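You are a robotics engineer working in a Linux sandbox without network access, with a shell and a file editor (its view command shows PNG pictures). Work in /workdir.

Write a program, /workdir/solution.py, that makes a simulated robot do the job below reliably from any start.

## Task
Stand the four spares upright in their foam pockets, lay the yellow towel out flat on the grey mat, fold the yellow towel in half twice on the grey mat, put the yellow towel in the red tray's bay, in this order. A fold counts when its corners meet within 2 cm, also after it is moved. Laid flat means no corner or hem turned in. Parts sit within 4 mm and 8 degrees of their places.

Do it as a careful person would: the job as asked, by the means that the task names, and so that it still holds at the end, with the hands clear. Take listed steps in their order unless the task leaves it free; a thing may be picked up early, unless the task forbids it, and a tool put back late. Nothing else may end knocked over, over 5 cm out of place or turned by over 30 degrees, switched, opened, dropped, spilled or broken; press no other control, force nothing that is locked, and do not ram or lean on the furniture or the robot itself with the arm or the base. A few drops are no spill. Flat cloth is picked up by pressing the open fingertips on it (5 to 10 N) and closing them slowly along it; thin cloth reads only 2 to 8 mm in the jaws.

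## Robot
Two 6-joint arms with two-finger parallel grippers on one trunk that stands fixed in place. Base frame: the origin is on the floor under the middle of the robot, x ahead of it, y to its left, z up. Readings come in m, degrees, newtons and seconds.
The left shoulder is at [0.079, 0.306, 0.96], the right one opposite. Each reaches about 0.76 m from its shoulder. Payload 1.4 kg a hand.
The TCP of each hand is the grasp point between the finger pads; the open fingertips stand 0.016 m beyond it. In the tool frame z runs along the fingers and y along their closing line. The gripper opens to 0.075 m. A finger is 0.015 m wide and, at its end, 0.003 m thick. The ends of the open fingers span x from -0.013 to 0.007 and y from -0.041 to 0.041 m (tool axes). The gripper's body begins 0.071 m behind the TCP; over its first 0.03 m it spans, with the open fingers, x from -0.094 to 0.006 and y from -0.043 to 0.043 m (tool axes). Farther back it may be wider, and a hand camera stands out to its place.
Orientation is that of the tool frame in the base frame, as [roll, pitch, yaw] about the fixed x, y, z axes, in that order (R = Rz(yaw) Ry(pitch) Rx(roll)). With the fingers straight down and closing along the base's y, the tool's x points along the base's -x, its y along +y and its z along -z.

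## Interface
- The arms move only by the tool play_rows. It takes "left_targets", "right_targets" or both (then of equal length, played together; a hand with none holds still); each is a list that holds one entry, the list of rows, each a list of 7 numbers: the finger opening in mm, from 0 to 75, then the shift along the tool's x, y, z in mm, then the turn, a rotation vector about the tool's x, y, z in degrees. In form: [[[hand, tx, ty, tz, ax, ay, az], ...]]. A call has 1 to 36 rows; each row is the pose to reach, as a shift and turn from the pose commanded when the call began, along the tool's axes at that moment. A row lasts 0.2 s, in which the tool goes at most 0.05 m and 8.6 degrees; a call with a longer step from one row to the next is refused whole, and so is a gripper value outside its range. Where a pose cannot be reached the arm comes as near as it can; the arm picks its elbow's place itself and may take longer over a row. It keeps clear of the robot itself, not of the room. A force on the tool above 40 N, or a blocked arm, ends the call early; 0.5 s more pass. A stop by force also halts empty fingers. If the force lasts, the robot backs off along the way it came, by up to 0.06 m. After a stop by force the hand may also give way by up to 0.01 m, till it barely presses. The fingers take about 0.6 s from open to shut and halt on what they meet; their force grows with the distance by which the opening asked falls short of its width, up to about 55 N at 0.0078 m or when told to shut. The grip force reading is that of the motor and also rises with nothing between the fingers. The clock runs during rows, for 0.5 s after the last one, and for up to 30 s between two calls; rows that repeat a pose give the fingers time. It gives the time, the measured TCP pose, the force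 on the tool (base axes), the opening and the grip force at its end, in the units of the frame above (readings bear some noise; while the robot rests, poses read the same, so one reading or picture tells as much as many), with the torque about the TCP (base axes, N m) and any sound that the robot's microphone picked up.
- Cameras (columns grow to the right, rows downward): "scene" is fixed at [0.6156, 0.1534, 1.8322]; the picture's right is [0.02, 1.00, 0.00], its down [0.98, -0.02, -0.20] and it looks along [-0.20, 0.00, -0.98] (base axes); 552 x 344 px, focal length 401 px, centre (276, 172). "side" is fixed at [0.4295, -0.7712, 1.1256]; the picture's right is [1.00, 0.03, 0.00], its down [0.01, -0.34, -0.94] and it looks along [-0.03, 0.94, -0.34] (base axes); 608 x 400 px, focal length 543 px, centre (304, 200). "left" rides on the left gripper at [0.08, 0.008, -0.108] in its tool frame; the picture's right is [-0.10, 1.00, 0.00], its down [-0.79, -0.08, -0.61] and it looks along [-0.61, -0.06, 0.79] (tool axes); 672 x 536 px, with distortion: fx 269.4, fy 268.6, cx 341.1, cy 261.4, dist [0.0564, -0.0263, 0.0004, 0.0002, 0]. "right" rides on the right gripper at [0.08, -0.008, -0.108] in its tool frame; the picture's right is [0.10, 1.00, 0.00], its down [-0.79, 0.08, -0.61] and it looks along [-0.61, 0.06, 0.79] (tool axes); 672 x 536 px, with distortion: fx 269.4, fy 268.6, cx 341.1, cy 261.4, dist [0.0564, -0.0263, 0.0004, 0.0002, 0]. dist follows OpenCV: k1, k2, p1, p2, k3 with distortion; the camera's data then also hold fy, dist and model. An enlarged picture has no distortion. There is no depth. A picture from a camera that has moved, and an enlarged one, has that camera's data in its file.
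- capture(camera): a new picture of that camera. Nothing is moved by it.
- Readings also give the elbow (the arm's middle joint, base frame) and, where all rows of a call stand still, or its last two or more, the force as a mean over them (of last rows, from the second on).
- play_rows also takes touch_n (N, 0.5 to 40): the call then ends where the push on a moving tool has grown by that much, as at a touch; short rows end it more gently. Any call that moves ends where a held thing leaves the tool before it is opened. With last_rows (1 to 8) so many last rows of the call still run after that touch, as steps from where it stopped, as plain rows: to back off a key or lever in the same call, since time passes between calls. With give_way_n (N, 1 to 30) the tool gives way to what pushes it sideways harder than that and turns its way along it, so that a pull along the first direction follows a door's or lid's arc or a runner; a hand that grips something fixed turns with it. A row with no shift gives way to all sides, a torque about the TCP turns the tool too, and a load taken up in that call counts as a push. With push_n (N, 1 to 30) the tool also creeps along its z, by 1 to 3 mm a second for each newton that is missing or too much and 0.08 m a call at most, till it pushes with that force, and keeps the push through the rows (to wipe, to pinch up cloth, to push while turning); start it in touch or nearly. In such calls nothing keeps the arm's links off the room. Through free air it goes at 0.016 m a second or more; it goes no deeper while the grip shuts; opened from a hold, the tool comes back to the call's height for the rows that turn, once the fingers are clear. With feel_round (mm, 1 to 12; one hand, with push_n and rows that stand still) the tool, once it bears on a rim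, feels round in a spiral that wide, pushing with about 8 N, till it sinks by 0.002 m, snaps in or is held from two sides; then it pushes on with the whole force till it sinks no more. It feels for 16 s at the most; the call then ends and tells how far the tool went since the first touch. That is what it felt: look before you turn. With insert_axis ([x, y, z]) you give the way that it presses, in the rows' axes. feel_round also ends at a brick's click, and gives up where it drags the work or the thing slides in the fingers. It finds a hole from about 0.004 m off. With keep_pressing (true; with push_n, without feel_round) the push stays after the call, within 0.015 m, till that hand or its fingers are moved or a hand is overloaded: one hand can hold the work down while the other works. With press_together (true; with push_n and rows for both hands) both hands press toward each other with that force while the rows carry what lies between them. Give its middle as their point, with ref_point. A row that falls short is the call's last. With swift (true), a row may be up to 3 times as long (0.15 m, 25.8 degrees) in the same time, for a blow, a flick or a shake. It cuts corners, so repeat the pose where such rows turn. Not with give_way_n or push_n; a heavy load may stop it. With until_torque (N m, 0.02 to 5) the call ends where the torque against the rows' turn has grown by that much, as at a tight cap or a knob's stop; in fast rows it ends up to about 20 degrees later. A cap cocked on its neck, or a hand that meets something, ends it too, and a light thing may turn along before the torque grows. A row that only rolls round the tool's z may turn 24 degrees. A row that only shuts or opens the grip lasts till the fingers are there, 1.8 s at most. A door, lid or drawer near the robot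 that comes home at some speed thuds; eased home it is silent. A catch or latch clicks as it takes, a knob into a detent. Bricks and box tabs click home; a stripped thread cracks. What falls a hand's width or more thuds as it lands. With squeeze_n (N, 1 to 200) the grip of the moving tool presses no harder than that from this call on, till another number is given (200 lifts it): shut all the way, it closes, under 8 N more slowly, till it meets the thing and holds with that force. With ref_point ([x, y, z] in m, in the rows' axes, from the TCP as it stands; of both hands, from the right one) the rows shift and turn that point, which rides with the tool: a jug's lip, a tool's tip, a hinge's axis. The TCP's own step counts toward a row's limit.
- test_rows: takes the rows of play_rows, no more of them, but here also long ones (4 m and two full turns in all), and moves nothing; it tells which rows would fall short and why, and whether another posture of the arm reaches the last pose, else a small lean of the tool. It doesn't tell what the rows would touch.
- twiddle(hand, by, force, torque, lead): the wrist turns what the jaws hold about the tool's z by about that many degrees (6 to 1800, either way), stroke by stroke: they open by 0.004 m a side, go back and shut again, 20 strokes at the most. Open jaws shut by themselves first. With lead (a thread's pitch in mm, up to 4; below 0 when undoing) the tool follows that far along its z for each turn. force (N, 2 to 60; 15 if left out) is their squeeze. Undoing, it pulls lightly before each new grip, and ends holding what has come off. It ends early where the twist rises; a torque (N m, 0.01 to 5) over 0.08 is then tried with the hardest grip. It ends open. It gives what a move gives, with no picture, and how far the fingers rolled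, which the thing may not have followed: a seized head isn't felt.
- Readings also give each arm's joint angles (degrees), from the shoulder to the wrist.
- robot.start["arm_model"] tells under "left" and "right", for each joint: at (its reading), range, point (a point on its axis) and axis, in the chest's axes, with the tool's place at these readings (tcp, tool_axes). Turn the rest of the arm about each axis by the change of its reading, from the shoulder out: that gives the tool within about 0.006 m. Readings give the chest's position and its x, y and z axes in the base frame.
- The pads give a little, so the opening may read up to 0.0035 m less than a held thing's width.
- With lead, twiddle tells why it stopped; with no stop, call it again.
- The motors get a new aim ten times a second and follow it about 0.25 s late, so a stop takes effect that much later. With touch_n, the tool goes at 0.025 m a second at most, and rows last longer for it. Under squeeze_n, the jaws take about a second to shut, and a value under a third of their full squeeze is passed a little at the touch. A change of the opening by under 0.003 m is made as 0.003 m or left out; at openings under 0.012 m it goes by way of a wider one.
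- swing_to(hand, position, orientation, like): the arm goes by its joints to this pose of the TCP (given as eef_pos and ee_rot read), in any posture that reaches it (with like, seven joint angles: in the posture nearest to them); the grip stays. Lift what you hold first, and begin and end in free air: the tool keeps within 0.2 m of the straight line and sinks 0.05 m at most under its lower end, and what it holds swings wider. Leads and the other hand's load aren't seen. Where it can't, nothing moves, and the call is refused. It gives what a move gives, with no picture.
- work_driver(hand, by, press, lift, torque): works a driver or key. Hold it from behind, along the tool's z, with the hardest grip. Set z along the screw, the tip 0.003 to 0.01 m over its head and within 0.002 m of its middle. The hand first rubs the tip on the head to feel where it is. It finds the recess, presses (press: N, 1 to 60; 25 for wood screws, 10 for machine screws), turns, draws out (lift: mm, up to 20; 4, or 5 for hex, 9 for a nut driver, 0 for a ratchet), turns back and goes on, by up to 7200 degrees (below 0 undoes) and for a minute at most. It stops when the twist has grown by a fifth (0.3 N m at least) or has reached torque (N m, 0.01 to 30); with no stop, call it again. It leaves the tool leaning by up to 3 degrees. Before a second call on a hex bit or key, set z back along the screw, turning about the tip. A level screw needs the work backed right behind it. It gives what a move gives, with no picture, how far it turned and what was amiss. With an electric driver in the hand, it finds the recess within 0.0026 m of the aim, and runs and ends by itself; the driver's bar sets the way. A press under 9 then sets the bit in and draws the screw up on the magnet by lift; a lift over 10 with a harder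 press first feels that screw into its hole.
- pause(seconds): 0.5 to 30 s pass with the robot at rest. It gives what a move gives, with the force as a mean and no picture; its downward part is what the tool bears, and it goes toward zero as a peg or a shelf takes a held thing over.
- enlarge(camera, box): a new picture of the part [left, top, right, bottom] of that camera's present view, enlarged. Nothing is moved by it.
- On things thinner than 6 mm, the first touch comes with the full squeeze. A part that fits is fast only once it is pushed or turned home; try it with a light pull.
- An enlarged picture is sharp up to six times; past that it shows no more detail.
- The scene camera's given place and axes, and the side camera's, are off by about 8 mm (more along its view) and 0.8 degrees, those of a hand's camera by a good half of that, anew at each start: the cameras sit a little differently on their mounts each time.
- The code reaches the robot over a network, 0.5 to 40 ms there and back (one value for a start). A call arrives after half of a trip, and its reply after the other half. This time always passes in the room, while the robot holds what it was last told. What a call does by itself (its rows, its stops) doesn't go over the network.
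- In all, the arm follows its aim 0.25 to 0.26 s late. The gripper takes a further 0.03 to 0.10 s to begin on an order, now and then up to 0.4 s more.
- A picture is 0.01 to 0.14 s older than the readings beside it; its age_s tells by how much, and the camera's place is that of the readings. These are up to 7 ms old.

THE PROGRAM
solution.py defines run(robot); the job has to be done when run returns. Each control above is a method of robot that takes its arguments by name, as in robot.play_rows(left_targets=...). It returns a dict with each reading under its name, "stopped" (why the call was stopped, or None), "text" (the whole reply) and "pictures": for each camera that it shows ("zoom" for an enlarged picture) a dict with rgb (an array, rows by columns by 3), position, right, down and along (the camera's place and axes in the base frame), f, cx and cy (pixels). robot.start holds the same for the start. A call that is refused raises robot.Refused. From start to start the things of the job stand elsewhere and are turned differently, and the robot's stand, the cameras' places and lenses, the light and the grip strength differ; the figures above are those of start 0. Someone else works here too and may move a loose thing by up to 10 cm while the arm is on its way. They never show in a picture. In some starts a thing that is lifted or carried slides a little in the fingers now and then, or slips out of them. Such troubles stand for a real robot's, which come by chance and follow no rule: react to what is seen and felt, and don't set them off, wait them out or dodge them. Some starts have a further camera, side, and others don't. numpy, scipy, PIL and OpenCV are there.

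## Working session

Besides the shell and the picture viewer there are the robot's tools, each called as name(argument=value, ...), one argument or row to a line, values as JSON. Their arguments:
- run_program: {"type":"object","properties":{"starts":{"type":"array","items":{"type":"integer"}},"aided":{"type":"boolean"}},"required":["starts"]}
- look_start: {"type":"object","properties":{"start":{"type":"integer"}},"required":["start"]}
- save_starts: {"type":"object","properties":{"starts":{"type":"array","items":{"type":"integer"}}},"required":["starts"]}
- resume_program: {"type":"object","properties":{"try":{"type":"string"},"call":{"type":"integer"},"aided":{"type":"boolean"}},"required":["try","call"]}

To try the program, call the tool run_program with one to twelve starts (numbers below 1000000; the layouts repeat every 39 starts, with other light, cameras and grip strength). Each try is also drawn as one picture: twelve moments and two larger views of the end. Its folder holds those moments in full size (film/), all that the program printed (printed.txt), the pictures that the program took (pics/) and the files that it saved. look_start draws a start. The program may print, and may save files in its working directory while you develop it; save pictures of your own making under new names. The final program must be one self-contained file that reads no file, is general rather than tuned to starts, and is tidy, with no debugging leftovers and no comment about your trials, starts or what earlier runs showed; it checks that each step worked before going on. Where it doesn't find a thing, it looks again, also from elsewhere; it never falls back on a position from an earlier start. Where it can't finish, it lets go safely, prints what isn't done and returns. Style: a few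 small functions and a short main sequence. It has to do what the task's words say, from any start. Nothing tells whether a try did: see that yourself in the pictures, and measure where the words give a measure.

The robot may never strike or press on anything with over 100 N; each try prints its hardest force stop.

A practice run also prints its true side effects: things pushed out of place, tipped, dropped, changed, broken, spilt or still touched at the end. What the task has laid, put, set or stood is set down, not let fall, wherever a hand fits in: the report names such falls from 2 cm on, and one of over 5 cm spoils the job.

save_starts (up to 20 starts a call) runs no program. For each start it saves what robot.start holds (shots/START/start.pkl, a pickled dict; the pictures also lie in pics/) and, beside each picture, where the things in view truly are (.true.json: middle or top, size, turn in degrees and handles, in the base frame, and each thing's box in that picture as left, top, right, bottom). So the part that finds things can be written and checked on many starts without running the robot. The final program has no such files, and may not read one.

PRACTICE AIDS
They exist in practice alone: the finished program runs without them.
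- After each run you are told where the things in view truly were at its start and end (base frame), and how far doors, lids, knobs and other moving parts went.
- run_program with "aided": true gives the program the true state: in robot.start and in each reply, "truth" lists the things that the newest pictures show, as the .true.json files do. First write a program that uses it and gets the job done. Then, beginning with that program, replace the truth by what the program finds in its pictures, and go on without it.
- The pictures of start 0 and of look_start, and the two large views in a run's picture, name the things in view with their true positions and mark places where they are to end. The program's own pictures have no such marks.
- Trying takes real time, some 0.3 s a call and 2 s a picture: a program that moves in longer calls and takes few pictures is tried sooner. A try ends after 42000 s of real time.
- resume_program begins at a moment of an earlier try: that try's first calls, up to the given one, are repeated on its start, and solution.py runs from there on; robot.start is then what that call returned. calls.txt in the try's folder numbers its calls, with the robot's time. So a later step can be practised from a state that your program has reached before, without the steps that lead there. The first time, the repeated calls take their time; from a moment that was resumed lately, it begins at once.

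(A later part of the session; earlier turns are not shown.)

```bash
cd /workdir; cat src/j_towel.py src/k_folds.py src/l_main.py
```

```text
# ---------------------------------------------------------------- spreading the towel

DIAGONAL = norm(TOWEL_SIZE)


def take_any_corner(rig, outline):
    """Takes the crisp corner that juts out most and has not just been missed; returns the hand."""
    tried = rig.missed
    for corner in sorted(outline.corners()[:8], key=lambda c: c.flaw + 20 * outline.bulk(c.point)):
        if all(norm(corner.point - point) > 0.02 for point in tried):
            pinch = min((corner_pinch(rig, hand, corner) for hand in HANDS), key=lambda way: way.cost)
            if pinch.cost < np.inf:
                tried.append(corner.point)
                take(rig, pinch)
                tried.clear()
                return pinch.hand
    tried.clear()
    raise Trouble("no corner of the towel can be reached")


def take_second_corner(rig, holder, choose, outline=None):
    """While one hand holds the towel, the other takes the corner that choose finds; tells whether it did."""
    for _ in range(2):
        corner = choose(outline or see_towel(rig, [OTHER[holder]]))
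        pinch, outline = corner and corner_pinch(rig, OTHER[holder], corner), None
        if not pinch or pinch.cost == np.inf:
            break
        try:
            take(rig, pinch)
            return True
        except Trouble as trouble:
            note("TROUBLE", trouble)  #dbg
            check_hold(rig, [holder])
    note("TROUBLE no second corner")  #dbg
    return False


def take_lowest_corner(rig, holder):
    """Hangs the towel from one hand, trails its lowest corner on the mat, and takes that with the other."""
    arm, way = rig.arm[holder], unit([0.22, 0.26 * SIDE[holder], 0])
    start = work_centre(rig) - 0.09 * X - 0.14 * SIDE[holder] * Y
    start[1] += SIDE[holder] * max(0.0, norm((start - arm.base)[:2]) - 0.62) * 1.2
    R = hand_down(way * SIDE[holder])

    def lowest(outline):
        return min(outline.corners(), key=lambda corner: corner.point @ way + 0.015 * min(corner.flaw, 4))

    rig.park([OTHER[holder]])
    for length in (DIAGONAL, 0.37):
        rise = [(at_height(arm.pose[0], max(arm.pose[0][2], TABLE + 0.15)), arm.aim[1]),
                (at_height(work_centre(rig), TABLE + 0.35), R), (start + (length + 0.015) * Z, R)]
        carry(rig, {holder: rise}, step=0.04)
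        trail = ((0.08, 0.04), (0.2, 0.13), (0.36, 0.31))
        carry(rig, {holder: [(start + ahead * way + (length - down) * Z, R) for ahead, down in trail]})
        outline = see_towel(rig, [])
        note("trail", round(length, 2), round((arm.pose[0] - lowest(outline).point) @ way, 3), round(lowest(outline).flaw, 1))  #dbg
        if (arm.pose[0] - lowest(outline).point) @ way > 0.24:
            break
    return take_second_corner(rig, holder, lowest, outline)


def long_hem(outline, end):
    """The corner whose long hem runs to this end of the towel's diagonal, with that hem's exposure."""
    found = []
    for corner in outline.corners():
        line = at_height(end - corner.point, 0)
        edge = max(corner.edges, key=lambda e: e @ line)
        if corner.flaw < 3.5 and 0.26 < norm(line) < 0.41 and edge @ unit(line) > 0.86 and line[0] > 0.07:
            found.append((outline.exposure(corner, edge), corner))
    note("hems", end, [(round(float(s), 2), c.point[:2].round(3).tolist()) for s, c in found])  #dbg
    return max(found, key=first, default=(0.7, None))


def take_upper_flap(rig, line):
    """Lays down the towel that hangs by its diagonal, and changes one grip for the corner of the upper flap.

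    Returns the hand that kept its grip, and whether the other has the corner."""
    line.lay(0.2, 0.055, lean=0.35)
    outline = see_towel(rig, [])
    holder = max(HANDS, key=lambda hand: long_hem(outline, rig.arm[hand].pose[0])[0])
    rig.grip([OTHER[holder]], 0.03)
    return holder, take_second_corner(rig, holder, lambda seen: long_hem(seen, rig.arm[holder].pose[0])[1])


def take_long_side(rig, outline):
    """Takes both ends of a long side if the towel lies nearly open; tells whether it did."""
    corners, pairs = outline.corners() if outline.area > 0.65 * np.prod(TOWEL_SIZE) else [], []
    for a, b in itertools.permutations(corners, 2):
        line = a.point - b.point
        if line[1] > 0.15 and -0.07 < norm(line) - TOWEL_SIZE[1] < 0.02:
            along = {"left": max(a.edges, key=lambda e: -e @ line), "right": max(b.edges, key=lambda e: e @ line)}
            if min(-along["left"] @ unit(line), along["right"] @ unit(line)) > 0.88:
                pinches = [hem_pinch(rig, hand, corner, along[hand], camera=-along[hand])
                           for hand, corner in zip(HANDS, (a, b))]
                pairs.append((a.flaw + b.flaw + 3 * sum(pinch.cost for pinch in pinches), pinches))
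    cost, pinches = min(pairs, key=first, default=(np.inf, None))
    if cost < 12:
        take(rig, *pinches)
    return cost < 12


class Line:
    """The towel hanging from both hands, pulled taut between them."""

    def __init__(self, rig):
        self.rig, self.centre = rig, work_centre(rig) - TOWEL_SIZE[0] / 2 * X
        line = rig.arm["left"].pose[0] - rig.arm["right"].pose[0]
        square = turn(Z * (np.pi / 2 - bearing(line)))
        closings = {hand: unit(at_height(square @ rig.arm[hand].aim[1][:, 1], 0)) for hand in HANDS}
        self.turns = {hand: hand_down(c[0] * X if abs(c[0]) > 0.42 else c) for hand, c in closings.items()}
        self.span, top = max(0.22, norm(line) - 0.02), TOWEL_SIZE[0] + 0.02
        rising = {hand: (at_height(arm.pose[0], max(arm.pose[0][2], TABLE + 0.12)), arm.aim[1])
                  for hand, arm in rig.arm.items()}
        carry(rig, {hand: [rising[hand], self.pose(hand, -0.02, top)] for hand in HANDS})
        while self.span < DIAGONAL and self.gap() > self.span - 0.011:
            self.span += 0.022
            carry(rig, {hand: self.pose(hand, -0.02, top) for hand in HANDS})
        note("stretch", round(self.span, 3), round(self.gap(), 3), [np.degrees(bearing(R[:, 1])).round() for R in self.turns.values()])  #dbg
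        self.span = self.gap() - 0.003

    def gap(self):
        return norm(self.rig.arm["left"].pose[0] - self.rig.arm["right"].pose[0])

    def pose(self, hand, ahead, height, lean=0.0):
        place = self.centre + [ahead, SIDE[hand] * self.span / 2, height]
        return place, turn(-SIDE[hand] * lean * X) @ self.turns[hand]

    def lay(self, depth, end_height, lean=0.0):
        """Draws the hands away from the robot and down, so that cloth of this depth settles behind them."""
        way = [(-0.05, depth + 0.02), (0.01, depth - 0.015), (0.55 * depth, 0.48 * depth),
               (depth - 0.02, 0.022 + end_height, lean), (depth, end_height, lean)]
        carry(self.rig, {hand: [self.pose(hand, *point) for point in way] for hand in HANDS})


def find_long_side(rig, holder):
    """From a hold anywhere on the towel, works on until the hands hold a long side; returns its line."""
    misses = 0
    for _ in range(6):
        taken = take_lowest_corner(rig, holder)
        line = taken and Line(rig)
        if taken and line.span > 0.39:
            holder, taken = take_upper_flap(rig, line)
            line = taken and Line(rig)
            if taken and 0.29 < line.span < 0.385:
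                return line
        if not taken:
            misses += 1
            if misses == 2:
                break
        elif 0.325 < line.span < 0.385:
            return line
        else:
            rig.grip([holder], 0.03)
            holder = OTHER[holder]
    raise Trouble("no long side of the towel was found")


def spread_towel(rig, outline):
    """Hangs the towel up by a long side and lays it out on the mat."""
    line = Line(rig) if take_long_side(rig, outline) else find_long_side(rig, take_any_corner(rig, outline))
    line.lay(TOWEL_SIZE[0] - 0.02, 0.008)
    let_go(rig, {hand: X for hand in HANDS})


def lies_flat(rig, outline):
    """Whether the towel shows as its full rectangle, with four crisp corners and square to the robot."""
    box, corners = outline.box(), outline.corners()[:4]
    missing = max(min(norm(corner.point - point) for corner in corners) for point in box.corners())
    note("flat?", box.size, round(np.degrees(box.yaw), 1), round(outline.area / np.prod(TOWEL_SIZE), 3), round(missing, 4), [round(float(c.flaw), 1) for c in corners], rig.bench.mat.outside(outline.points).max().round(4), box.centre - work_centre(rig))  #dbg
    return (outline.area > 0.985 * np.prod(TOWEL_SIZE) and missing < 0.017 and corners[-1].flaw < 1.7
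            and abs(box.yaw) < 0.14 and np.abs(box.size - TOWEL_SIZE - 0.006).max() < 0.014)


# ---------------------------------------------------------------- folding and stowing

def lay_over(rig, goals, across, layers):
    """Carries the held cloth across in an arch and lets go of it at the goals, which follow the hem beneath.

    The fingers come to point back along the cloth, so that its hem is not bent up."""
    ways, ends, reach, lean = {}, {}, P["reach%d" % layers], P["lean%d" % layers]
    for hand, (b, R, _) in goals.items():
        a = b - max(reach, (b - rig.arm[hand].pose[0]) @ across) * across
        arch = [(a + (b - a) * along + reach * up * Z, leaning(R, -across, lean * min(1, 1.4 * along)))
                for along, up in P["arch%d" % layers]]
        ways[hand] = [pose for pose in arch if (pose[0] - rig.arm[hand].pose[0]) @ across > 0]
    carry(rig, ways, step=0.025)
    glance(rig, "arched")  #dbg
    for hand, (b, R, hem) in goals.items():
        seen = Outline(rig.look(hand), TABLE + layers * LAYER).points
        seen = seen[np.abs(np.cross(seen - b, across)[:, 2]) < 0.04]
        shift = (seen @ across).max(initial=-np.inf) - hem @ across
        note("   beneath", hand, round(shift * 1000, 1))  #dbg
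        ends[hand] = b + (shift if abs(shift) < 0.025 else 0) * across + P["end%d" % layers] * Z, leaning(R, -across, lean)
    carry(rig, ends, step=0.01)
    rig.settle(ends, 0.004, 1)
    if LOOKS: [rig.look(hand) for hand in ends]; glance(rig, "placed"); note("   lean", [np.degrees(np.arcsin(-rig.arm[h].pose[1][:, 2] @ across)).round() for h in ends])  #dbg
    let_go(rig, {hand: across for hand in ends})
    glance(rig, "let go")  #dbg


def fold_away(rig, outline):
    """Lifts the near long side, draws the towel toward the robot, and lays that side on the far one."""
    ahead, left, _ = outline.box().axes.T
    near = {hand: outline.tip(SIDE[hand] * left - ahead) for hand in HANDS}
    pinches = [Pinch(rig, hand, outline.nearest(near[hand] - INSET * SIDE[hand] * left), ahead, SIDE[hand] * left,
                     tab=P["tab1"], steady=True) for hand in HANDS]
    take(rig, *pinches)
    span = norm(rig.arm["left"].pose[0] - rig.arm["right"].pose[0])
    drawn = np.array([max(0.24, rig.bench.mat.corners()[:, 0].min() - 0.045), work_centre(rig)[1], TABLE + 0.14])
    turns = {pinch.hand: hand_down(X * np.sign(pinch.closing[0])) for pinch in pinches}
    carry(rig, {hand: [(drawn + [out, SIDE[hand] * span / 2, 0], turns[hand]) for out in (0.07, 0)] for hand in HANDS},
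          step=0.025)
    outline, goals = Outline(rig.overview(work_centre(rig) - 0.08 * X, 0.24)), {}
    glance(rig, "drawn")  #dbg
    ends = {hand: outline.tip(SIDE[hand] * Y + 1.5 * X) for hand in HANDS}
    if abs(norm(ends["left"] - ends["right"]) - TOWEL_SIZE[1] - 0.006) > 0.02:
        raise Trouble("the towel's far corners are not in view")
    left = unit(ends["left"] - ends["right"])
    ahead, middle = np.cross(left, Z), at_height((ends["left"] + ends["right"]) / 2, TABLE)
    for hand in HANDS:
        goal = middle + SIDE[hand] * (span / 2 + 0.002) * left - P["short1"][hand] * ahead
        goals[hand] = goal, turn(Z * bearing(ahead)) @ turns[hand], ends[hand]
        note("FOLD", hand, "start", rel(rig, near[hand]), "end", rel(rig, ends[hand]), "b", rel(rig, goal), "w", rig.arm[hand].width)  #dbg
    lay_over(rig, goals, ahead, 1)


def fold_across(rig, outline):
    """Folds the right end of the strip onto the left one."""
    ahead, left, _ = outline.box().axes.T
    start, end = outline.tip(ahead - left), outline.tip(ahead + left)
    pinch = Pinch(rig, "left", outline.nearest(start - P["inset2"] * ahead), left, layers=2, tab=P["tab2"], steady=True)
    take(rig, pinch)
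    hem = outline.nearest(end - P["inset2"] * ahead)
    goal = at_height(hem, TABLE) - P["short2"] * left + P["aside2"] * ahead
    note("FOLD left start", rel(rig, start), "end", rel(rig, end), "b", rel(rig, goal), "w", rig.arm["left"].width)  #dbg
    lay_over(rig, {"left": (goal, hand_down(pinch.closing), hem)}, left, 2)


def corner_hold(box):
    """The pose in which the open fingers rest on the folded towel, in line with its loose corner, in its frame."""
    diagonal = unit([*box.size, 0])
    return np.r_[box.size / 2, 4 * LAYER] - (P["pat"] + 0.0375) * diagonal, hand_down(-diagonal)


def turn_bundle(rig, outline):
    """Presses on the folded towel and slides it round, so that the right hand reaches its loose corners."""
    arm, box, bench = rig.arm["left"], outline.box(), rig.bench
    goal = Rect([max(0.27, bench.mat.corners()[:, 0].min() + 0.015) + BUNDLE[1] / 2,
                 bench.tray.corners()[:, 1].max() + 0.04 + BUNDLE[0] / 2, TABLE], bench.bay.yaw + np.pi / 2, BUNDLE)
    way = [compose((at_height(box.centre + (goal.centre - box.centre) * shift, TABLE - 0.002),
                    turn(Z * (box.yaw + (goal.yaw - box.yaw) * twist))), corner_hold(box))
           for shift, twist in ((0, 0), (0.25, 0), (0.5, 0.4), (0.75, 0.8), (1, 1))]
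    way = [(p, turn(Z * np.pi) @ R) for p, R in way]
    arm.opening = 0.075
    rig.travel({"left": raised(way[0], 0.045)})
    rig.move({"left": way[0]}, step=0.012)
    glance(rig, "pressed")  #dbg
    rig.move({"left": way[1:]}, step=0.018, forces={"left": -P["patn"] * Z})
    if LOOKS: rig.look("left"); glance(rig, "slid")  #dbg
    rig.lift(["left"], 0.05, step=0.02)


def stow(rig, outline):
    """Takes the folded towel by its four loose corners, hangs it over the bay and lays it in."""
    box, bay = outline.box(), rig.bench.bay
    ahead, left, _ = box.axes.T
    hem = outline.nearest(outline.tip(left - ahead) - P["inset3"] * left)
    pinch = Pinch(rig, "right", hem, ahead, -left, layers=4, tab=P["tab3"], steady=True)
    take(rig, pinch)
    length = at_height(box.point(box.size[0] / 2, 0) - pinch.pose(0)[0], 0)

    def arc(points):
        p, R = pinch.pose(0)
        return {"right": [(p + along * length + up * norm(length) * Z, R) for along, up in points]}

    carry(rig, arc(P["lifting"]), step=0.025)
    spin = turn(Z * (bay.yaw - box.yaw))
    pinch.hem = bay.point(P["goal3"], 0) + spin @ at_height(pinch.hem - box.centre, 0)
    pinch.inward, pinch.closing, length = spin @ pinch.inward, spin @ pinch.closing, spin @ length
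    carry(rig, arc(P["laying"][:1]), step=0.025)
    if LOOKS: rig.look("right"); glance(rig, "hanging")  #dbg
    carry(rig, arc(P["laying"][1:]), step=0.02)
    pinch.scoop = P["lean3"]
    undo(rig, pinch)
    if LOOKS: rig.look("right"); glance(rig, "left")  #dbg


# ---------------------------------------------------------------- the job

STRIP, BUNDLE = (0.141, 0.381), (0.144, 0.194)


def is_folded(outline, size):
    """Whether the towel shows as a full rectangle of this size; a layer that lies askew makes it larger."""
    box = outline.box()
    excess = np.sort(box.size) - size
    note("folded?", (excess * 1000).round(1), round(outline.area / np.prod(box.size), 3))  #dbg
    return excess.min() > -P["under"] and excess.max() < P["excess"] and outline.area > P["fill"] * np.prod(box.size)


def next_step(rig, outline, last):
    """The step that the towel needs as it lies after the last one, or None if it is done."""
    if last is stow and is_folded(outline, BUNDLE) and rig.bench.bay.outside(outline.points).max() < 0.004:
        return None
    if rig.bench.mat.outside(outline.points).max() < 0.003:
        if last in (fold_across, turn_bundle, stow) and is_folded(outline, BUNDLE):
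            return stow if outline.box().size[0] > outline.box().size[1] else turn_bundle
        if last in (fold_away, fold_across) and is_folded(outline, STRIP):
            return fold_across
        if lies_flat(rig, outline):
            return fold_away
    return spread_towel


def map_for_cloth(rig):
    wide = rig.overview(rig.bench.mat.centre, 0.5)
    rig.bench.follow(wide)
    rig.terrain = Terrain(rig.bench, rig.spares).including(rig.spares)
    rig.terrain.heap_up(wide, NAVY, 0.14)


def put_towel_away(rig):
    """Spreads, folds and stows the towel, and starts over where a look shows that a step has failed."""
    steps = [None]
    for _ in range(30):
        try:
            outline = see_towel(rig)
            map_for_cloth(rig)
            step = next_step(rig, outline, steps[-1])
            if step is None:
                return True
            if rig.t > LIMIT or step.__name__ == P.get("until"): return outline  #dbg
            steps.append(spread_towel if steps[-3:] == [step] * 3 else step)
            note("STEP", steps[-1].__name__, rig.t)  #dbg
            steps[-1](rig, outline)
        except Trouble as trouble:
            print("Trying again:", trouble)
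            note("TROUBLE", rig.t, trouble)  #dbg
            put_down(rig)
    return False
```

```bash
cd /workdir; cat src/e_spare_sight.py | sed -n 1,80p; cat src/g_spare_moves.py
```

```text
# ---------------------------------------------------------------- finding the spares

POCKET_PLAY = 0.00186
FAIR_FIT, GOOD_FIT = 0.85, 1.3  # of at most 2
HONEY, PRINTED = YELLOW | AMBER, UNSEEN << 1
POSTURES = ((0, 0), (0.26, 1), (0.4, 1), (np.pi / 2, 0), (np.pi / 2, 1), (np.pi, 0))  # lean, and whether it may vary


def section(size):
    """32 points anticlockwise round a circle or, if the size's sides differ, a rectangle."""
    ring = np.array([heading(k * np.pi / 16) for k in range(32)])
    return ring / (1 if size[0] == size[1] else np.abs(ring).max(1, keepdims=True)) * [size[0], size[1], 0] / 2


def edge_rows(starts, ends, inner, outer):
    return np.c_[(starts + ends) / 2, ends - starts, inner, outer]


def moved_edges(edges, pose):
    return np.c_[placed(pose, edges[:, :3]), edges[:, 3:6] @ pose[1].T, edges[:, 6:]]


def fit_pose(view, edges, pose, prior, reaches):
    """The pose near this one at which edge samples, given in its frame, fit the view; and the share that agrees.

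    The reaches tell how far, in metres, each round of the fit looks for the edges."""
    def model(x):
        return view.pose, moved_edges(edges, shifted(pose, x, pose[0]))

    sight = (pose[0] - view.pose[0]) @ pose[1]
    change, _, agreeing = fit_edges(view, model, prior, np.int32(np.multiply(reaches, view.focal[0] / norm(sight)) + 2))
    lengths = np.linalg.norm(np.cross(edges[:, 3:6], sight), axis=1)
    return shifted(pose, change, pose[0]), lengths[agreeing].sum() / lengths.sum()


def fit_foam(view, bench, spares, prior):
    """The foam's pose as its pockets and the tray round it show it, and the share of their edges that is seen."""
    for spare in spares:
        if spare.pose:
            hidden = cv2.convexHull(np.int32(view.project(placed(spare.pose, 1.04 * spare.hull))))
            cv2.fillConvexPoly(view.classes, hidden, UNSEEN)
    pose = bench.foam.pose
    edges = np.vstack([edge_rows(s.rim, np.roll(s.rim, -1, 0), [DULL] * 32, [DULL] * 32) for s in spares]
                      + [moved_edges(tray_edges(bench.tray, view.pose[0], 0.004), inverse(pose))])
    edges = edges[view.classes_at(view.project(placed(pose, edges[:, :3]))) != UNSEEN]
    if len(edges) < 20:
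        raise Trouble("the foam is not in view")
    return fit_pose(view, edges, pose, prior, (0.006, 0.004, 0.002, 0.001, 0.0005))


class Spare:
    """A spare: its shape as a mesh of coloured faces, the place of its pocket, and where it was last seen.

    Its surfaces run from the middle of its foot to that of its top, each to a share of its width and height."""

    def __init__(self, name, size, pocket, marks, surfaces, squeeze, crest=0.0, reversible=False):
        self.name, self.size, self.pocket, self.marks = name, np.array(size), pocket, marks
        self.squeeze, self.reversible, self.round = squeeze, reversible, size[0] == size[1]
        self.pose, self.seated = None, False
        profile, colours = [np.zeros(2)], []
        for width, height, colour in surfaces:
            count = int(norm((profile[-1] - (width, height)) * [size[1] / 2, size[2]]) / 0.005) + 1
            profile += list(np.linspace(profile[-1], (width, height), count + 1)[1:])
            colours += [[colour] * 32] * count
        mesh = np.array([section(size) * width + (height - 0.5) * size[2] * Z for width, height in profile])
        self.quads = np.array([mesh[:-1], np.roll(mesh[:-1], -1, 1), np.roll(mesh[1:], -1, 1), mesh[1:]])
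        self.middles = self.quads.mean(0)
        self.normals = np.cross(self.quads[2] - self.quads[0], self.quads[3] - self.quads[1]) / 2
        self.sure = np.array(colours)
        self.maybe = np.select([self.sure & PRINTED > 0, self.sure == HONEY, self.sure == DARK],
                               [ANY, HONEY | WOOD, DARK | GREY], self.sure)
        self.sure &= ANY
        self.vivid = self.sure[0, 0] & ~DULL
        self.hull = np.vstack([section(size)[::2] + up * Z for up in np.linspace(-0.5, 0.5, 4) * size[2]])
        self.hull = np.vstack([self.hull, (size[2] / 2 + crest) * Z])
        self.rim = section(self.size + POCKET_PLAY) + pocket * Y

    def seat(self, foam):


# ---------------------------------------------------------------- moving the spares

# The toe's way into a pocket: how far it is ahead of its place and above the foam, and the spare's lean.
WAY_IN = ((-0.004, 0.007, 0.17), (-0.004, -0.0055, 0.17), (0.007, -0.0055, 0.17), (0.007, -0.0065, 0.12),
          (0.007, -0.0075, 0.07), (0.005, -0.0085, 0.025), (0.003, -0.0105, 0), (0, -0.018, 0))


def places_to_look(rig, spare, last, wide):
    """Where a spare may be: where it last was, then where scene views of the board and beyond suggest."""
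    others, bench = [s.pose[0] for s in rig.spares if s.pose], rig.bench
    if last:
        yield last[0]
    for centre in (bench.board.centre, None, bench.mat.centre, bench.tray.centre):
        view = wide if centre is None else rig.overview(centre, 0.23)
        yield from spare.sightings(view, rig.terrain, others)[:3]


def locate(rig, spare, last, wide):
    """The pose of a spare as close scene views show it, or None."""
    board, best, tried = rig.bench.board, (0, None), []
    others = [other.pose[0] for other in rig.spares if other.pose]
    for near in places_to_look(rig, spare, last, wide):
        if all(norm(near - place) > 0.01 for place in tried):
            tried.append(near)
            top = unit(Z + unit(at_height(near - board.point(np.clip(board.local(near)[0], -0.1, 0.1), 0), 0)))
            score, pose = spare.seek(rig.overview(near, 0.07), rig.terrain, near, top)
            if pose and score > best[0] and all(norm(pose[0] - other) > 0.022 for other in others):
                best = score, pose
            if best[0] > GOOD_FIT:
                break
    return best[1]


def locate_from_hands(rig, spare):
    """The pose of a spare as the hands' cameras see it from a few places above the bench, or None."""
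    for hand, ahead, aside in (("left", 0.3, 0.1), ("left", 0.3, -0.15), ("right", 0.3, 0.15), ("right", 0.3, -0.1)):
        rig.park([OTHER[hand]])
        rig.travel({hand: (at_height(rig.arm[hand].base + [ahead, aside, 0], 1.0), hand_down(Y))})
        view = rig.look(hand)
        places = spare.sightings(view, rig.terrain, [s.pose[0] for s in rig.spares if s.pose])
        pose = max((spare.seek(view, rig.terrain, near, Z) for near in places), key=first, default=(0, None))[1]
        if pose:
            return pose
    return None


def survey(rig):
    """Maps the bench and finds the spares; returns those that are not in their pockets."""
    rig.park()
    bench, wide = rig.bench, rig.overview(rig.bench.mat.centre, 0.5)
    bench.follow(wide)
    close, last = rig.overview(bench.foam.centre, 0.13), {spare: spare.pose for spare in rig.spares}
    for spare in rig.spares:
        spare.seated = spare.seated and spare.shows_at(close, spare.seat(bench.foam.pose))
        spare.pose = spare.seat(bench.foam.pose) if spare.seated else None
    (centre, R), share = fit_foam(close, bench, rig.spares, spread(0.003, 0.003, 1e-4, 1e-4, 1e-4, 0.01))
    note("survey foam", ((centre - bench.foam.centre) * 1000).round(1), round(share, 2))  #dbg
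    bench.tray = Rect(at_height(centre - FOAM_SHIFT * R[:, 0], TRAY_RIM), bearing(R[:, 0]), TRAY_SIZE)
    rig.terrain = Terrain(bench, rig.spares)
    rig.terrain.heap_up(wide, YELLOW, 0.075)
    rig.terrain.heap_up(wide, NAVY, 0.14)
    for spare in rig.spares:
        spare.pose = spare.pose or locate(rig, spare, last[spare], wide)
    for spare in rig.spares:
        spare.pose = spare.pose or locate_from_hands(rig, spare)
    tell(rig, "survey")  #dbg
    return [spare for spare in rig.spares if not spare.seated]


def close_look(rig, hand, centre, radius=0.055):
    return rig.enlarge(hand, rig.look(hand), centre, radius)


def way_up(pose, height):
    """The pose of a hand that is drawn back by this much, upward between the planes of its fingers."""
    closing = pose[1][:, 1]
    return pose[0] + height * unit(Z - closing[2] * closing), pose[1]


def approach(rig, spare):
    """Brings a hand above the spare and looks at it until the plan holds; returns the move."""
    move = plan_move(rig, spare)
    for _ in range(4):
        hand, aimed = move.hand, compose(spare.pose, move.grasp)
        rig.park([OTHER[hand]])
        rig.arm[hand].opening = move.opening
        rig.travel({hand: way_up(aimed, 0.05)})
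        if not spare.find_again(close_look(rig, hand, spare.pose[0]), rig.terrain):
            break
        tell(rig, "approach", spare)  #dbg
        move = plan_move(rig, spare, near=hand)
        goal = compose(spare.pose, move.grasp)
        if move.hand == hand and norm(goal[0] - aimed[0]) < 0.015 and norm(goal[1] - aimed[1]) < 0.6:
            return move
    raise Trouble(f"the {spare.name} is not where it was seen")


def holds_spare(arm):
    return arm.opening == 0 and arm.width > 0.02


def look_at_hold(move, radius=0.055):
    """Measures how the spare sits in the fingers, where it may have slid or swung; returns the view."""
    arm, spare = move.arm, move.spare
    if not holds_spare(arm):
        raise Trouble(f"the {spare.name} is not in the fingers")
    view = close_look(move.rig, move.hand, compose(arm.pose, inverse(move.grasp))[0], radius)
    expected, pad = compose(arm.pose, inverse(move.grasp)), placed(arm.pose, -0.008 * Z)
    best = FAIR_FIT, expected
    for swing, slide in itertools.product((0, 0.3, -0.3, 0.7, -0.7), (0, 0.007, -0.007, 0.015)):
        guess = shifted(expected, np.r_[-slide * Z, swing * arm.pose[1][:, 1]], pad)
        best = max(best, spare.fit(view, move.rig.terrain, guess, [0.06] * 3), key=first)
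        if best[0] > 1.5:
            break
    spare.pose = best[1]
    move.grasp, move.width = compose(inverse(spare.pose), arm.pose), arm.width
    note("   hold", round(best[0], 2), (arm.pose[1].T @ (spare.pose[0] - expected[0]) * 1000).round(1), np.degrees(arm.pose[1].T @ angle_of(spare.pose[1] @ expected[1].T)).round(1), arm.width); tell(move.rig, "hold", spare)  #dbg
    return view


def pick_up(move):
    rig, hand, goal = move.rig, move.hand, compose(move.spare.pose, move.grasp)
    rig.move({hand: [way_up(goal, 0.025), goal]}, step=0.015, opening=move.opening)
    rig.settle({hand: goal}, 0.006, 1)
    if (move.arm.pose[0] - goal[0])[2] > 0.009:
        raise Trouble(f"the fingers did not get round the {move.spare.name}")
    rig.grip([hand], 0.0, squeeze_n=move.spare.squeeze)
    move.grasp = compose(inverse(move.spare.pose), move.arm.pose)
    move.grasp[0][:] -= move.grasp[1][:, 1] * (move.grasp[1][:, 1] @ move.grasp[0])
    rig.lift([hand], 0.022, step=0.012)
    look_at_hold(move)
    if placed(inverse(move.grasp), move.spare.hull[:-1])[:, 2].min() > -0.006:
        raise Trouble(f"the {move.spare.name} has slid to the fingertips")


def release(move, play):
    move.rig.grip([move.hand], min(0.075, move.arm.width + play))
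    move.rig.lift([move.hand], 0.05, step=0.02)


def set_down(move):
    """Sets the spare down on a clear place, and looks how it has come to rest."""
    rig, hand, spare = move.rig, move.hand, move.spare
    if not move.has_target():
        raise Trouble(f"there is no place for the {spare.name} as it is held")
    rig.move({hand: move.route()}, step=0.033)
    look_at_hold(move)
    goal = compose(move.target, move.grasp)
    rig.move({hand: [raised(goal, 0.008), raised(goal, -0.002)]}, step=0.008)
    if (move.arm.pose[0] - goal[0])[2] > 0.002:
        rig.move({hand: raised(goal, -0.004)})
    spare.pose = compose(move.arm.pose, inverse(move.grasp))
    release(move, 0.014)
    spare.find_again(close_look(rig, hand, spare.pose[0]), rig.terrain)
    tell(rig, "released", spare)  #dbg


def way_in(move, foam, toe):
    """Poses of the hand that lean the spare over a point of its foot's edge, the toe, dip that into the pocket,
    slide it against the pocket's wall, stand the spare up about it and push it home."""
    spare, poses = move.spare, []
    centre, R = compose(spare.seat(foam), (0 * Z, move.rig.bench.foam.axes.T @ move.target[1]))
    pivot, axis = centre + R @ (toe - spare.size[2] / 2 * Z), R @ np.cross(Z, unit(toe / spare.size ** 2))
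    for ahead, up, lean in WAY_IN:
        shift = (FOAM_TOP - POCKET_FLOOR + up) * Z + ahead * R @ (2 * toe / spare.size)
        poses.append(compose(shifted((centre, R), np.r_[shift, lean * axis], pivot), move.grasp))
    return poses


def toes(move):
    """The points of the foot's edge with which the hand can lead the spare in, the farthest from the arm first."""
    found, inward = [], unit(at_height(move.arm.base - move.target[0], 0))
    for toe in section(move.spare.size)[4::8] if not move.spare.round else section(move.spare.size)[::4]:
        dipped = way_in(move, move.rig.bench.foam.pose, toe)[1]
        if move.room(dipped, move.width, 0.002) > -0.002 and move.arm.reaches(dipped, 0.035):
            found.append((inward @ move.target[1] @ unit(toe), toe))
    return [toe for _, toe in sorted(found, key=first)]


def see_foam(move):
    """The foam's pose, from a view that also shows how the spare is held."""
    view = look_at_hold(move, 0.075)
    foam, share = fit_foam(view, move.rig.bench, move.rig.spares, spread(0.003, 0.003, 0.001, 0.003, 0.003, 0.008))
    note("   line", round(share, 2), "foam", ((foam[0] - move.rig.bench.foam.centre) * 1000).round(1))  #dbg
    if share < 0.15:
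        raise Trouble("the foam is not where it was seen")
    return foam


def insert(move):
    """Leads the spare into its pocket and lets go once it is felt and seen to stand there; tells whether it does."""
    rig, hand, spare = move.rig, move.hand, move.spare
    for attempt in range(4):
        choices = toes(move)[:3] if move.has_target() else []
        if not choices:
            break
        toe = choices[attempt % len(choices)]
        rig.move({hand: move.route() + way_in(move, rig.bench.foam.pose, toe)[:1]}, step=0.033)
        way = way_in(move, see_foam(move), toe)
        before = move.grasp  #dbg
        rig.move({hand: way}, step=0.003)
        foam = see_foam(move)
        trial_report(move, foam, toe, way, before, len(choices))  #dbg
        if (move.arm.pose[0] - way[-1][0])[2] < 0.0095 and spare.is_sunk(foam):
            release(move, 0.009)
            spare.seated = True
            return True
        rig.lift([hand], 0.028, step=0.01)
    return False


def seat_spare(rig, spare):
    """Moves the spare, from one hand to the other and upright as needed, until it stands in its pocket."""
    for _ in range(6):
        if not spare.pose:
            break
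        move = approach(rig, spare)
        try:
            pick_up(move)
            if move.aim == "pocket":
                if insert(move):
                    return
                move.aim = "stand"
            set_down(move)
        except Trouble:
            abandon(move)
            raise
    raise Trouble(f"the {spare.name} did not get to its pocket")


def abandon(move):
    """Sets a spare that is still held down on what lies under it, and takes the hand away."""
    if holds_spare(move.arm):
        points = placed(compose(move.arm.pose, inverse(move.grasp)), move.spare.hull)
        move.rig.lift([move.hand], -move.ground.gaps(points).min(), step=0.008)
    release(move, max(0.01, move.width - move.arm.width))


def stand_spares(rig):
    """Stands every spare in its pocket; tells whether they all are."""
    failures = dict.fromkeys(rig.spares, 0)

    def order(spare):
        in_the_way = spare.pose and spare.pose[0][1] < rig.bench.mat.centre[1] + 0.1
        return spare.pose is None, failures[spare] // 2, not in_the_way

    for _ in range(16):
        loose = survey(rig)
        if not loose or min(failures[spare] for spare in loose) > 4:
            return not loose
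        if rig.t > LIMIT: return False  #dbg
        for spare in sorted(loose, key=order):
            try:
                seat_spare(rig, spare)
            except Trouble as trouble:
                print("Trying again:", trouble)
                note("TROUBLE", rig.t, trouble)  #dbg
                failures[spare] += 1
                break
            if rig.t > LIMIT: break  #dbg
    return not survey(rig)
```

```bash
cd /workdir; cat dev/bundle.py dev/fl2.py dev/ctx.sh dev/lg.sh dev/show.py dev/t5.py; ls runs | tail -30; ls runs/024_start9 | head -80; cat runs/024_start9/printed.txt | tail -30
```

```text
import sys,pickle,glob,cv2,numpy as np
sys.path[:0]=['/workdir']
from mont import mont
for _f in sorted(glob.glob('/workdir/src/[a-z]_*.py')): exec(compile(open(_f).read(),_f,'exec'))
# usage: bundle.py cols half(mm) run:ids  -> top-down rectified crop around towel with true corners
cols=int(sys.argv[1]); half=int(sys.argv[2])/1000; ims=[]; N=440
for spec in sys.argv[3:]:
    d,ids=spec.split(':')
    for n in ids.split(','):
        k=pickle.load(open(glob.glob(f'runs/{d}/v{int(n):03d}_*.pkl')[0],'rb')); v=View(k['picture'],k['pose'])
        t=k['truth']['yellow towel']; mat=Rect(*k['bench']['mat']); M=np.array(k['truth']['grey mat']['top'])
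        tb=lambda P: mat.centre+(np.array(P)-M)@mat.axes.T
        c=tb(t['centre']); g=np.linspace(half,-half,N); G=np.stack(np.meshgrid(g,g,indexing='ij'),-1); G=np.dstack([G[...,0]+c[0],G[...,1]+c[1],np.full((N,N),0.748)])
        px=v.project(G).astype(np.float32); im=cv2.remap(v.rgb,px[...,0],px[...,1],cv2.INTER_CUBIC)[...,::-1]; im=np.clip(im*min(3,240/np.percentile(im,99)),0,255).astype(np.uint8).copy()
        for i,p in enumerate(tb(t['own_corners'])):
            q=v.on_level(v.project(p[None]),0.748)[0]; u=(c[1]+half-q[1])/2/half*N; w=(c[0]+half-q[0])/2/half*N
            cv2.circle(im,(int(u),int(w)),2,[(255,0,0),(0,160,0),(0,0,255),(255,0,255)][i],-1)
        cv2.putText(im,f"{d.split('start')[-1]}:{n} t={k['t']}",(3,14),0,0.45,(0,0,255),1); ims.append(im)
cv2.imwrite('v/a.png',mont(ims,cols))
import sys,re,ast,numpy as np,itertools
for d in sys.argv[1:]:
    print('==',d); on=False
    for l in open(f'runs/{d}/log.txt'):
        if l.startswith('STEP'):
            on='spread' not in l; print(' ',l.strip()) if on else None
        elif on and l.startswith(('GLANCE','TOWEL')):
            m=re.search(r'\[\[.*?\]\]',l)
            if not m: continue
            C=np.array(ast.literal_eval(m.group(0))); D=sorted(round(float(np.linalg.norm(C[i]-C[j]))) for i,j in itertools.combinations(range(4),2))
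            tag=' '.join(l.split()[:3]) if l.startswith('GL') else ' '.join(l.split()[:3])+' '+l[l.index('box'):l.index('at')]
            print('    ',tag.ljust(40),m.group(0).replace(' ','').ljust(64),D[:2] if D[-1]>150 else D[-1],l[m.end():].strip()[:60] if l.startswith('GL') else '')
        elif on and l.startswith(('STOW w','TROUBLE','   beneath','pinch','STOP','   hem','   lean')): print('    ',l.strip()[:110])
# usage: ctx.sh run pattern before after
sed -E 's/np.float64//g; s/, /,/g; s/ +/ /g; s/ dq=.*//' runs/$1/log.txt | grep -v -E "^ (look)" | grep -E -B$3 -A$4 "$2" | cut -c1-175
for d in "$@"; do echo "== $d"; grep -E "^(TOWEL|STOP|SHORT|TROUBLE|END|flat|stretch|STOWED)" runs/$d/log.txt | awk '/^TOWEL/{o=$0; sub(/.*open /,"",o); split(o,a," "); s=s" |"$2"@"int($3)":"a[1]; next} /^stretch/{s=s" span"$3; next} /^flat/{next} {s=s" <"substr($0,1,60)">"} END{print s}'; done
import sys,pickle,glob,cv2,numpy as np
sys.path[:0]=['/workdir']
from mont import mont
def show(d,ids,cols=4,size=400,out='v/a.png',gain=True):
    ims=[]
    for f in sorted(glob.glob(d+'/v*.pkl')):
        n=int(f.split('/v')[-1][:3]); tag=f.split('_')[-1][:-4]
        if n in ids or tag in ids:
            k=pickle.load(open(f,'rb')); im=k['picture']['rgb'][...,::-1].copy()
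            if gain: im=np.clip(im*min(3,230/np.percentile(im,99)),0,255).astype(np.uint8)
            im=cv2.resize(im,None,fx=size/im.shape[1],fy=size/im.shape[1],interpolation=cv2.INTER_AREA)
            cv2.putText(im,f"{d.split('start')[-1]}:{n} {tag} t={k['t']}",(3,14),0,0.45,(0,0,255),1); ims.append(im)
    return ims
if __name__=='__main__':
    cols=int(sys.argv[1]); size=int(sys.argv[2]); ims=[]
    for spec in sys.argv[3:]:
        d,ids=spec.split(':'); ids=[int(i) if i.isdigit() else i for i in ids.split(',')]
        ims+=show('runs/'+d,ids,size=size)
    cv2.imwrite('v/a.png',mont(ims,cols))
exec(open('/workdir/dev/fake.py').read())
RealOutline=Outline; SH=[None]
class V:
    def project(s,p): return p
    def holds(s,p,m): return np.array([True])
def Outline(view,height=0):
    P=SH[0]; P=np.array(P() if callable(P) else P); P=np.c_[P[:,:2],np.full(len(P),TABLE+LAYER)]; o=RealOutline.__new__(RealOutline); ring=np.vstack([P,P[:1]])
    a=np.cross(P,np.roll(P,-1,0))[:,2].sum()/2; ring=ring[::int(np.sign(a))]; o.area=abs(a); o.view=V(); o.bulk=lambda p:0
    way=np.r_[0,np.cumsum(np.linalg.norm(np.diff(ring,axis=0),axis=1))]; o.points=np.transpose([np.interp(np.arange(0,way[-1],0.002),way,c) for c in ring.T]); o.centre=o.points.mean(0); o.exposure=lambda c,e:np.random.rand(); return o
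def glance(*a): pass
Pinch.check=lambda s,v:None
spans=[]
def kite():
    h=[h for h in HANDS if holds_cloth(rig.arm[h])][0]; sg=SIDE[h]; tip=rig.arm[h].pose[0][:2]-0.3*unit([0.22,0.26*sg])
    return tip+np.array([(0,0),(0,.1),(.1,.2),(.15,.15),(.1,0)])*[1,sg]
gap0=Line.gap
def gap(s):
    if not hasattr(s,'lim'): s.lim=spans.pop(0)
    return min(gap0(s),s.lim)
Line.gap=gap
tu=take_upper_flap
def take_upper_flap(rig,line):
    SH[0]=w+np.array([(.06,-.22),(.06,.22),(-.15,.07),(-.1,.0),(-.15,-.07)]); return tu(rig,line)
tl=take_lowest_corner
def take_lowest_corner(rig,h):
    SH[0]=kite; return tl(rig,h)
def fa(rig,o):
    SH[0]=Rect(S,0.02,(.14,.378)).corners(); fold_away(rig,o)
for k in map(int,sys.argv[2:]):
    rig=fake_rig(k); 
    for sp in rig.spares: sp.pose=sp.seat(rig.bench.foam.pose)
    rig.terrain=Terrain(rig.bench,rig.spares).including(rig.spares); M=rig.bench.mat.centre[:2]; W=work_centre(rig); w=W[:2]; print('=====',k,M,W)
    S=W.copy(); S[0]=max(.24,M[0]-.27)+.13
    spans[:]=[0.23,0.46,0.35,0.35]; low=[0]; play=rig.play
    def pl(paths,*a,**kw):
        for h,path in paths.items():
            for q in path:
                pose=rig.arm[h].true.pose(q)[0]; g=rig.terrain.gaps(placed(pose,hand_points(round(max(.008,rig.arm[h].opening),3)))); 
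                if g.min()<-0.008 and g.min()<low[0]-0.003: low[0]=g.min(); print('  COLLIDES',h,pose[0],round(g.min(),3))
        return play(paths,*a,**kw)
    rig.play=pl
    steps=((M+np.array([(-.028,-.164),(-.02,-.09),(0.02,0),(0,.08),(-.1,.07),(-.12,0),(-.1,-.15)]),spread_towel),(Rect(W,0.2,(.275,.37)).corners(),spread_towel),(Rect(W,0.02,(.28,.378)).corners(),fa),(Rect(S,0.02,(.14,.378)).corners(),fold_across),
      (Rect(S+(0,.094,0),0.02,(.14,.19)).corners(),turn_bundle),(Rect([max(.27,M[0]-.21)+.097,M[1]-.105,0],0.02,(.19,.14)).corners(),stow))
    for shape,f in steps[int(sys.argv[1]):]:
        try:
            SH[0]=shape; low[0]=0; f(rig,see_towel(rig)); a=rig.arm; print('   end tilt',[np.degrees(np.arcsin(a[h].pose[1][:2,2])).round() for h in HANDS])
        except Trouble as e: print('END',e)
    print('time',rig.t)
017_start9
018_start0
018_start1
018_start13
018_start14
018_start16
018_start17
018_start19
018_start2
018_start4
018_start6
018_start7
018_start9
019_start1
020_start16
021_start16
022_start16
023_start16
024_start0
024_start1
024_start10
024_start12
024_start14
024_start17
024_start2
024_start3
024_start5
024_start6
024_start7
024_start9
calls.txt
film
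film.png
log.txt
pics
printed.txt
solution.py
v001_left.pkl
v002_right.pkl
v003_left.pkl
v004_right.pkl
v005_left.pkl
v006_right.pkl
v007_zoom.pkl
v008_zoom.pkl
v009_zoom.pkl
v010_zoom.pkl
v011_zoom.pkl
v012_zoom.pkl
v013_zoom.pkl
v014_zoom.pkl
v015_zoom.pkl
v016_zoom.pkl
v017_zoom.pkl
v018_zoom.pkl
v019_left.pkl
v020_zoom.pkl
v021_right.pkl
v022_zoom.pkl
v023_zoom.pkl
v024_right.pkl
v025_zoom.pkl
v026_zoom.pkl
v027_left.pkl
v028_right.pkl
v029_left.pkl
v030_right.pkl
v031_left.pkl
v032_right.pkl
v033_zoom.pkl
v034_left.pkl
v035_right.pkl
v036_left.pkl
v037_right.pkl
v038_zoom.pkl
v039_zoom.pkl
v040_left.pkl
v041_left.pkl
v042_left.pkl
v043_left.pkl
v044_left.pkl
v045_zoom.pkl
v046_zoom.pkl
v047_left.pkl
v048_zoom.pkl
v049_zoom.pkl
v050_right.pkl
v051_right.pkl
v052_right.pkl
v053_right.pkl
v054_right.pkl
v055_right.pkl
v056_right.pkl
v057_zoom.pkl
v058_zoom.pkl
v059_zoom.pkl
v060_zoom.pkl
```

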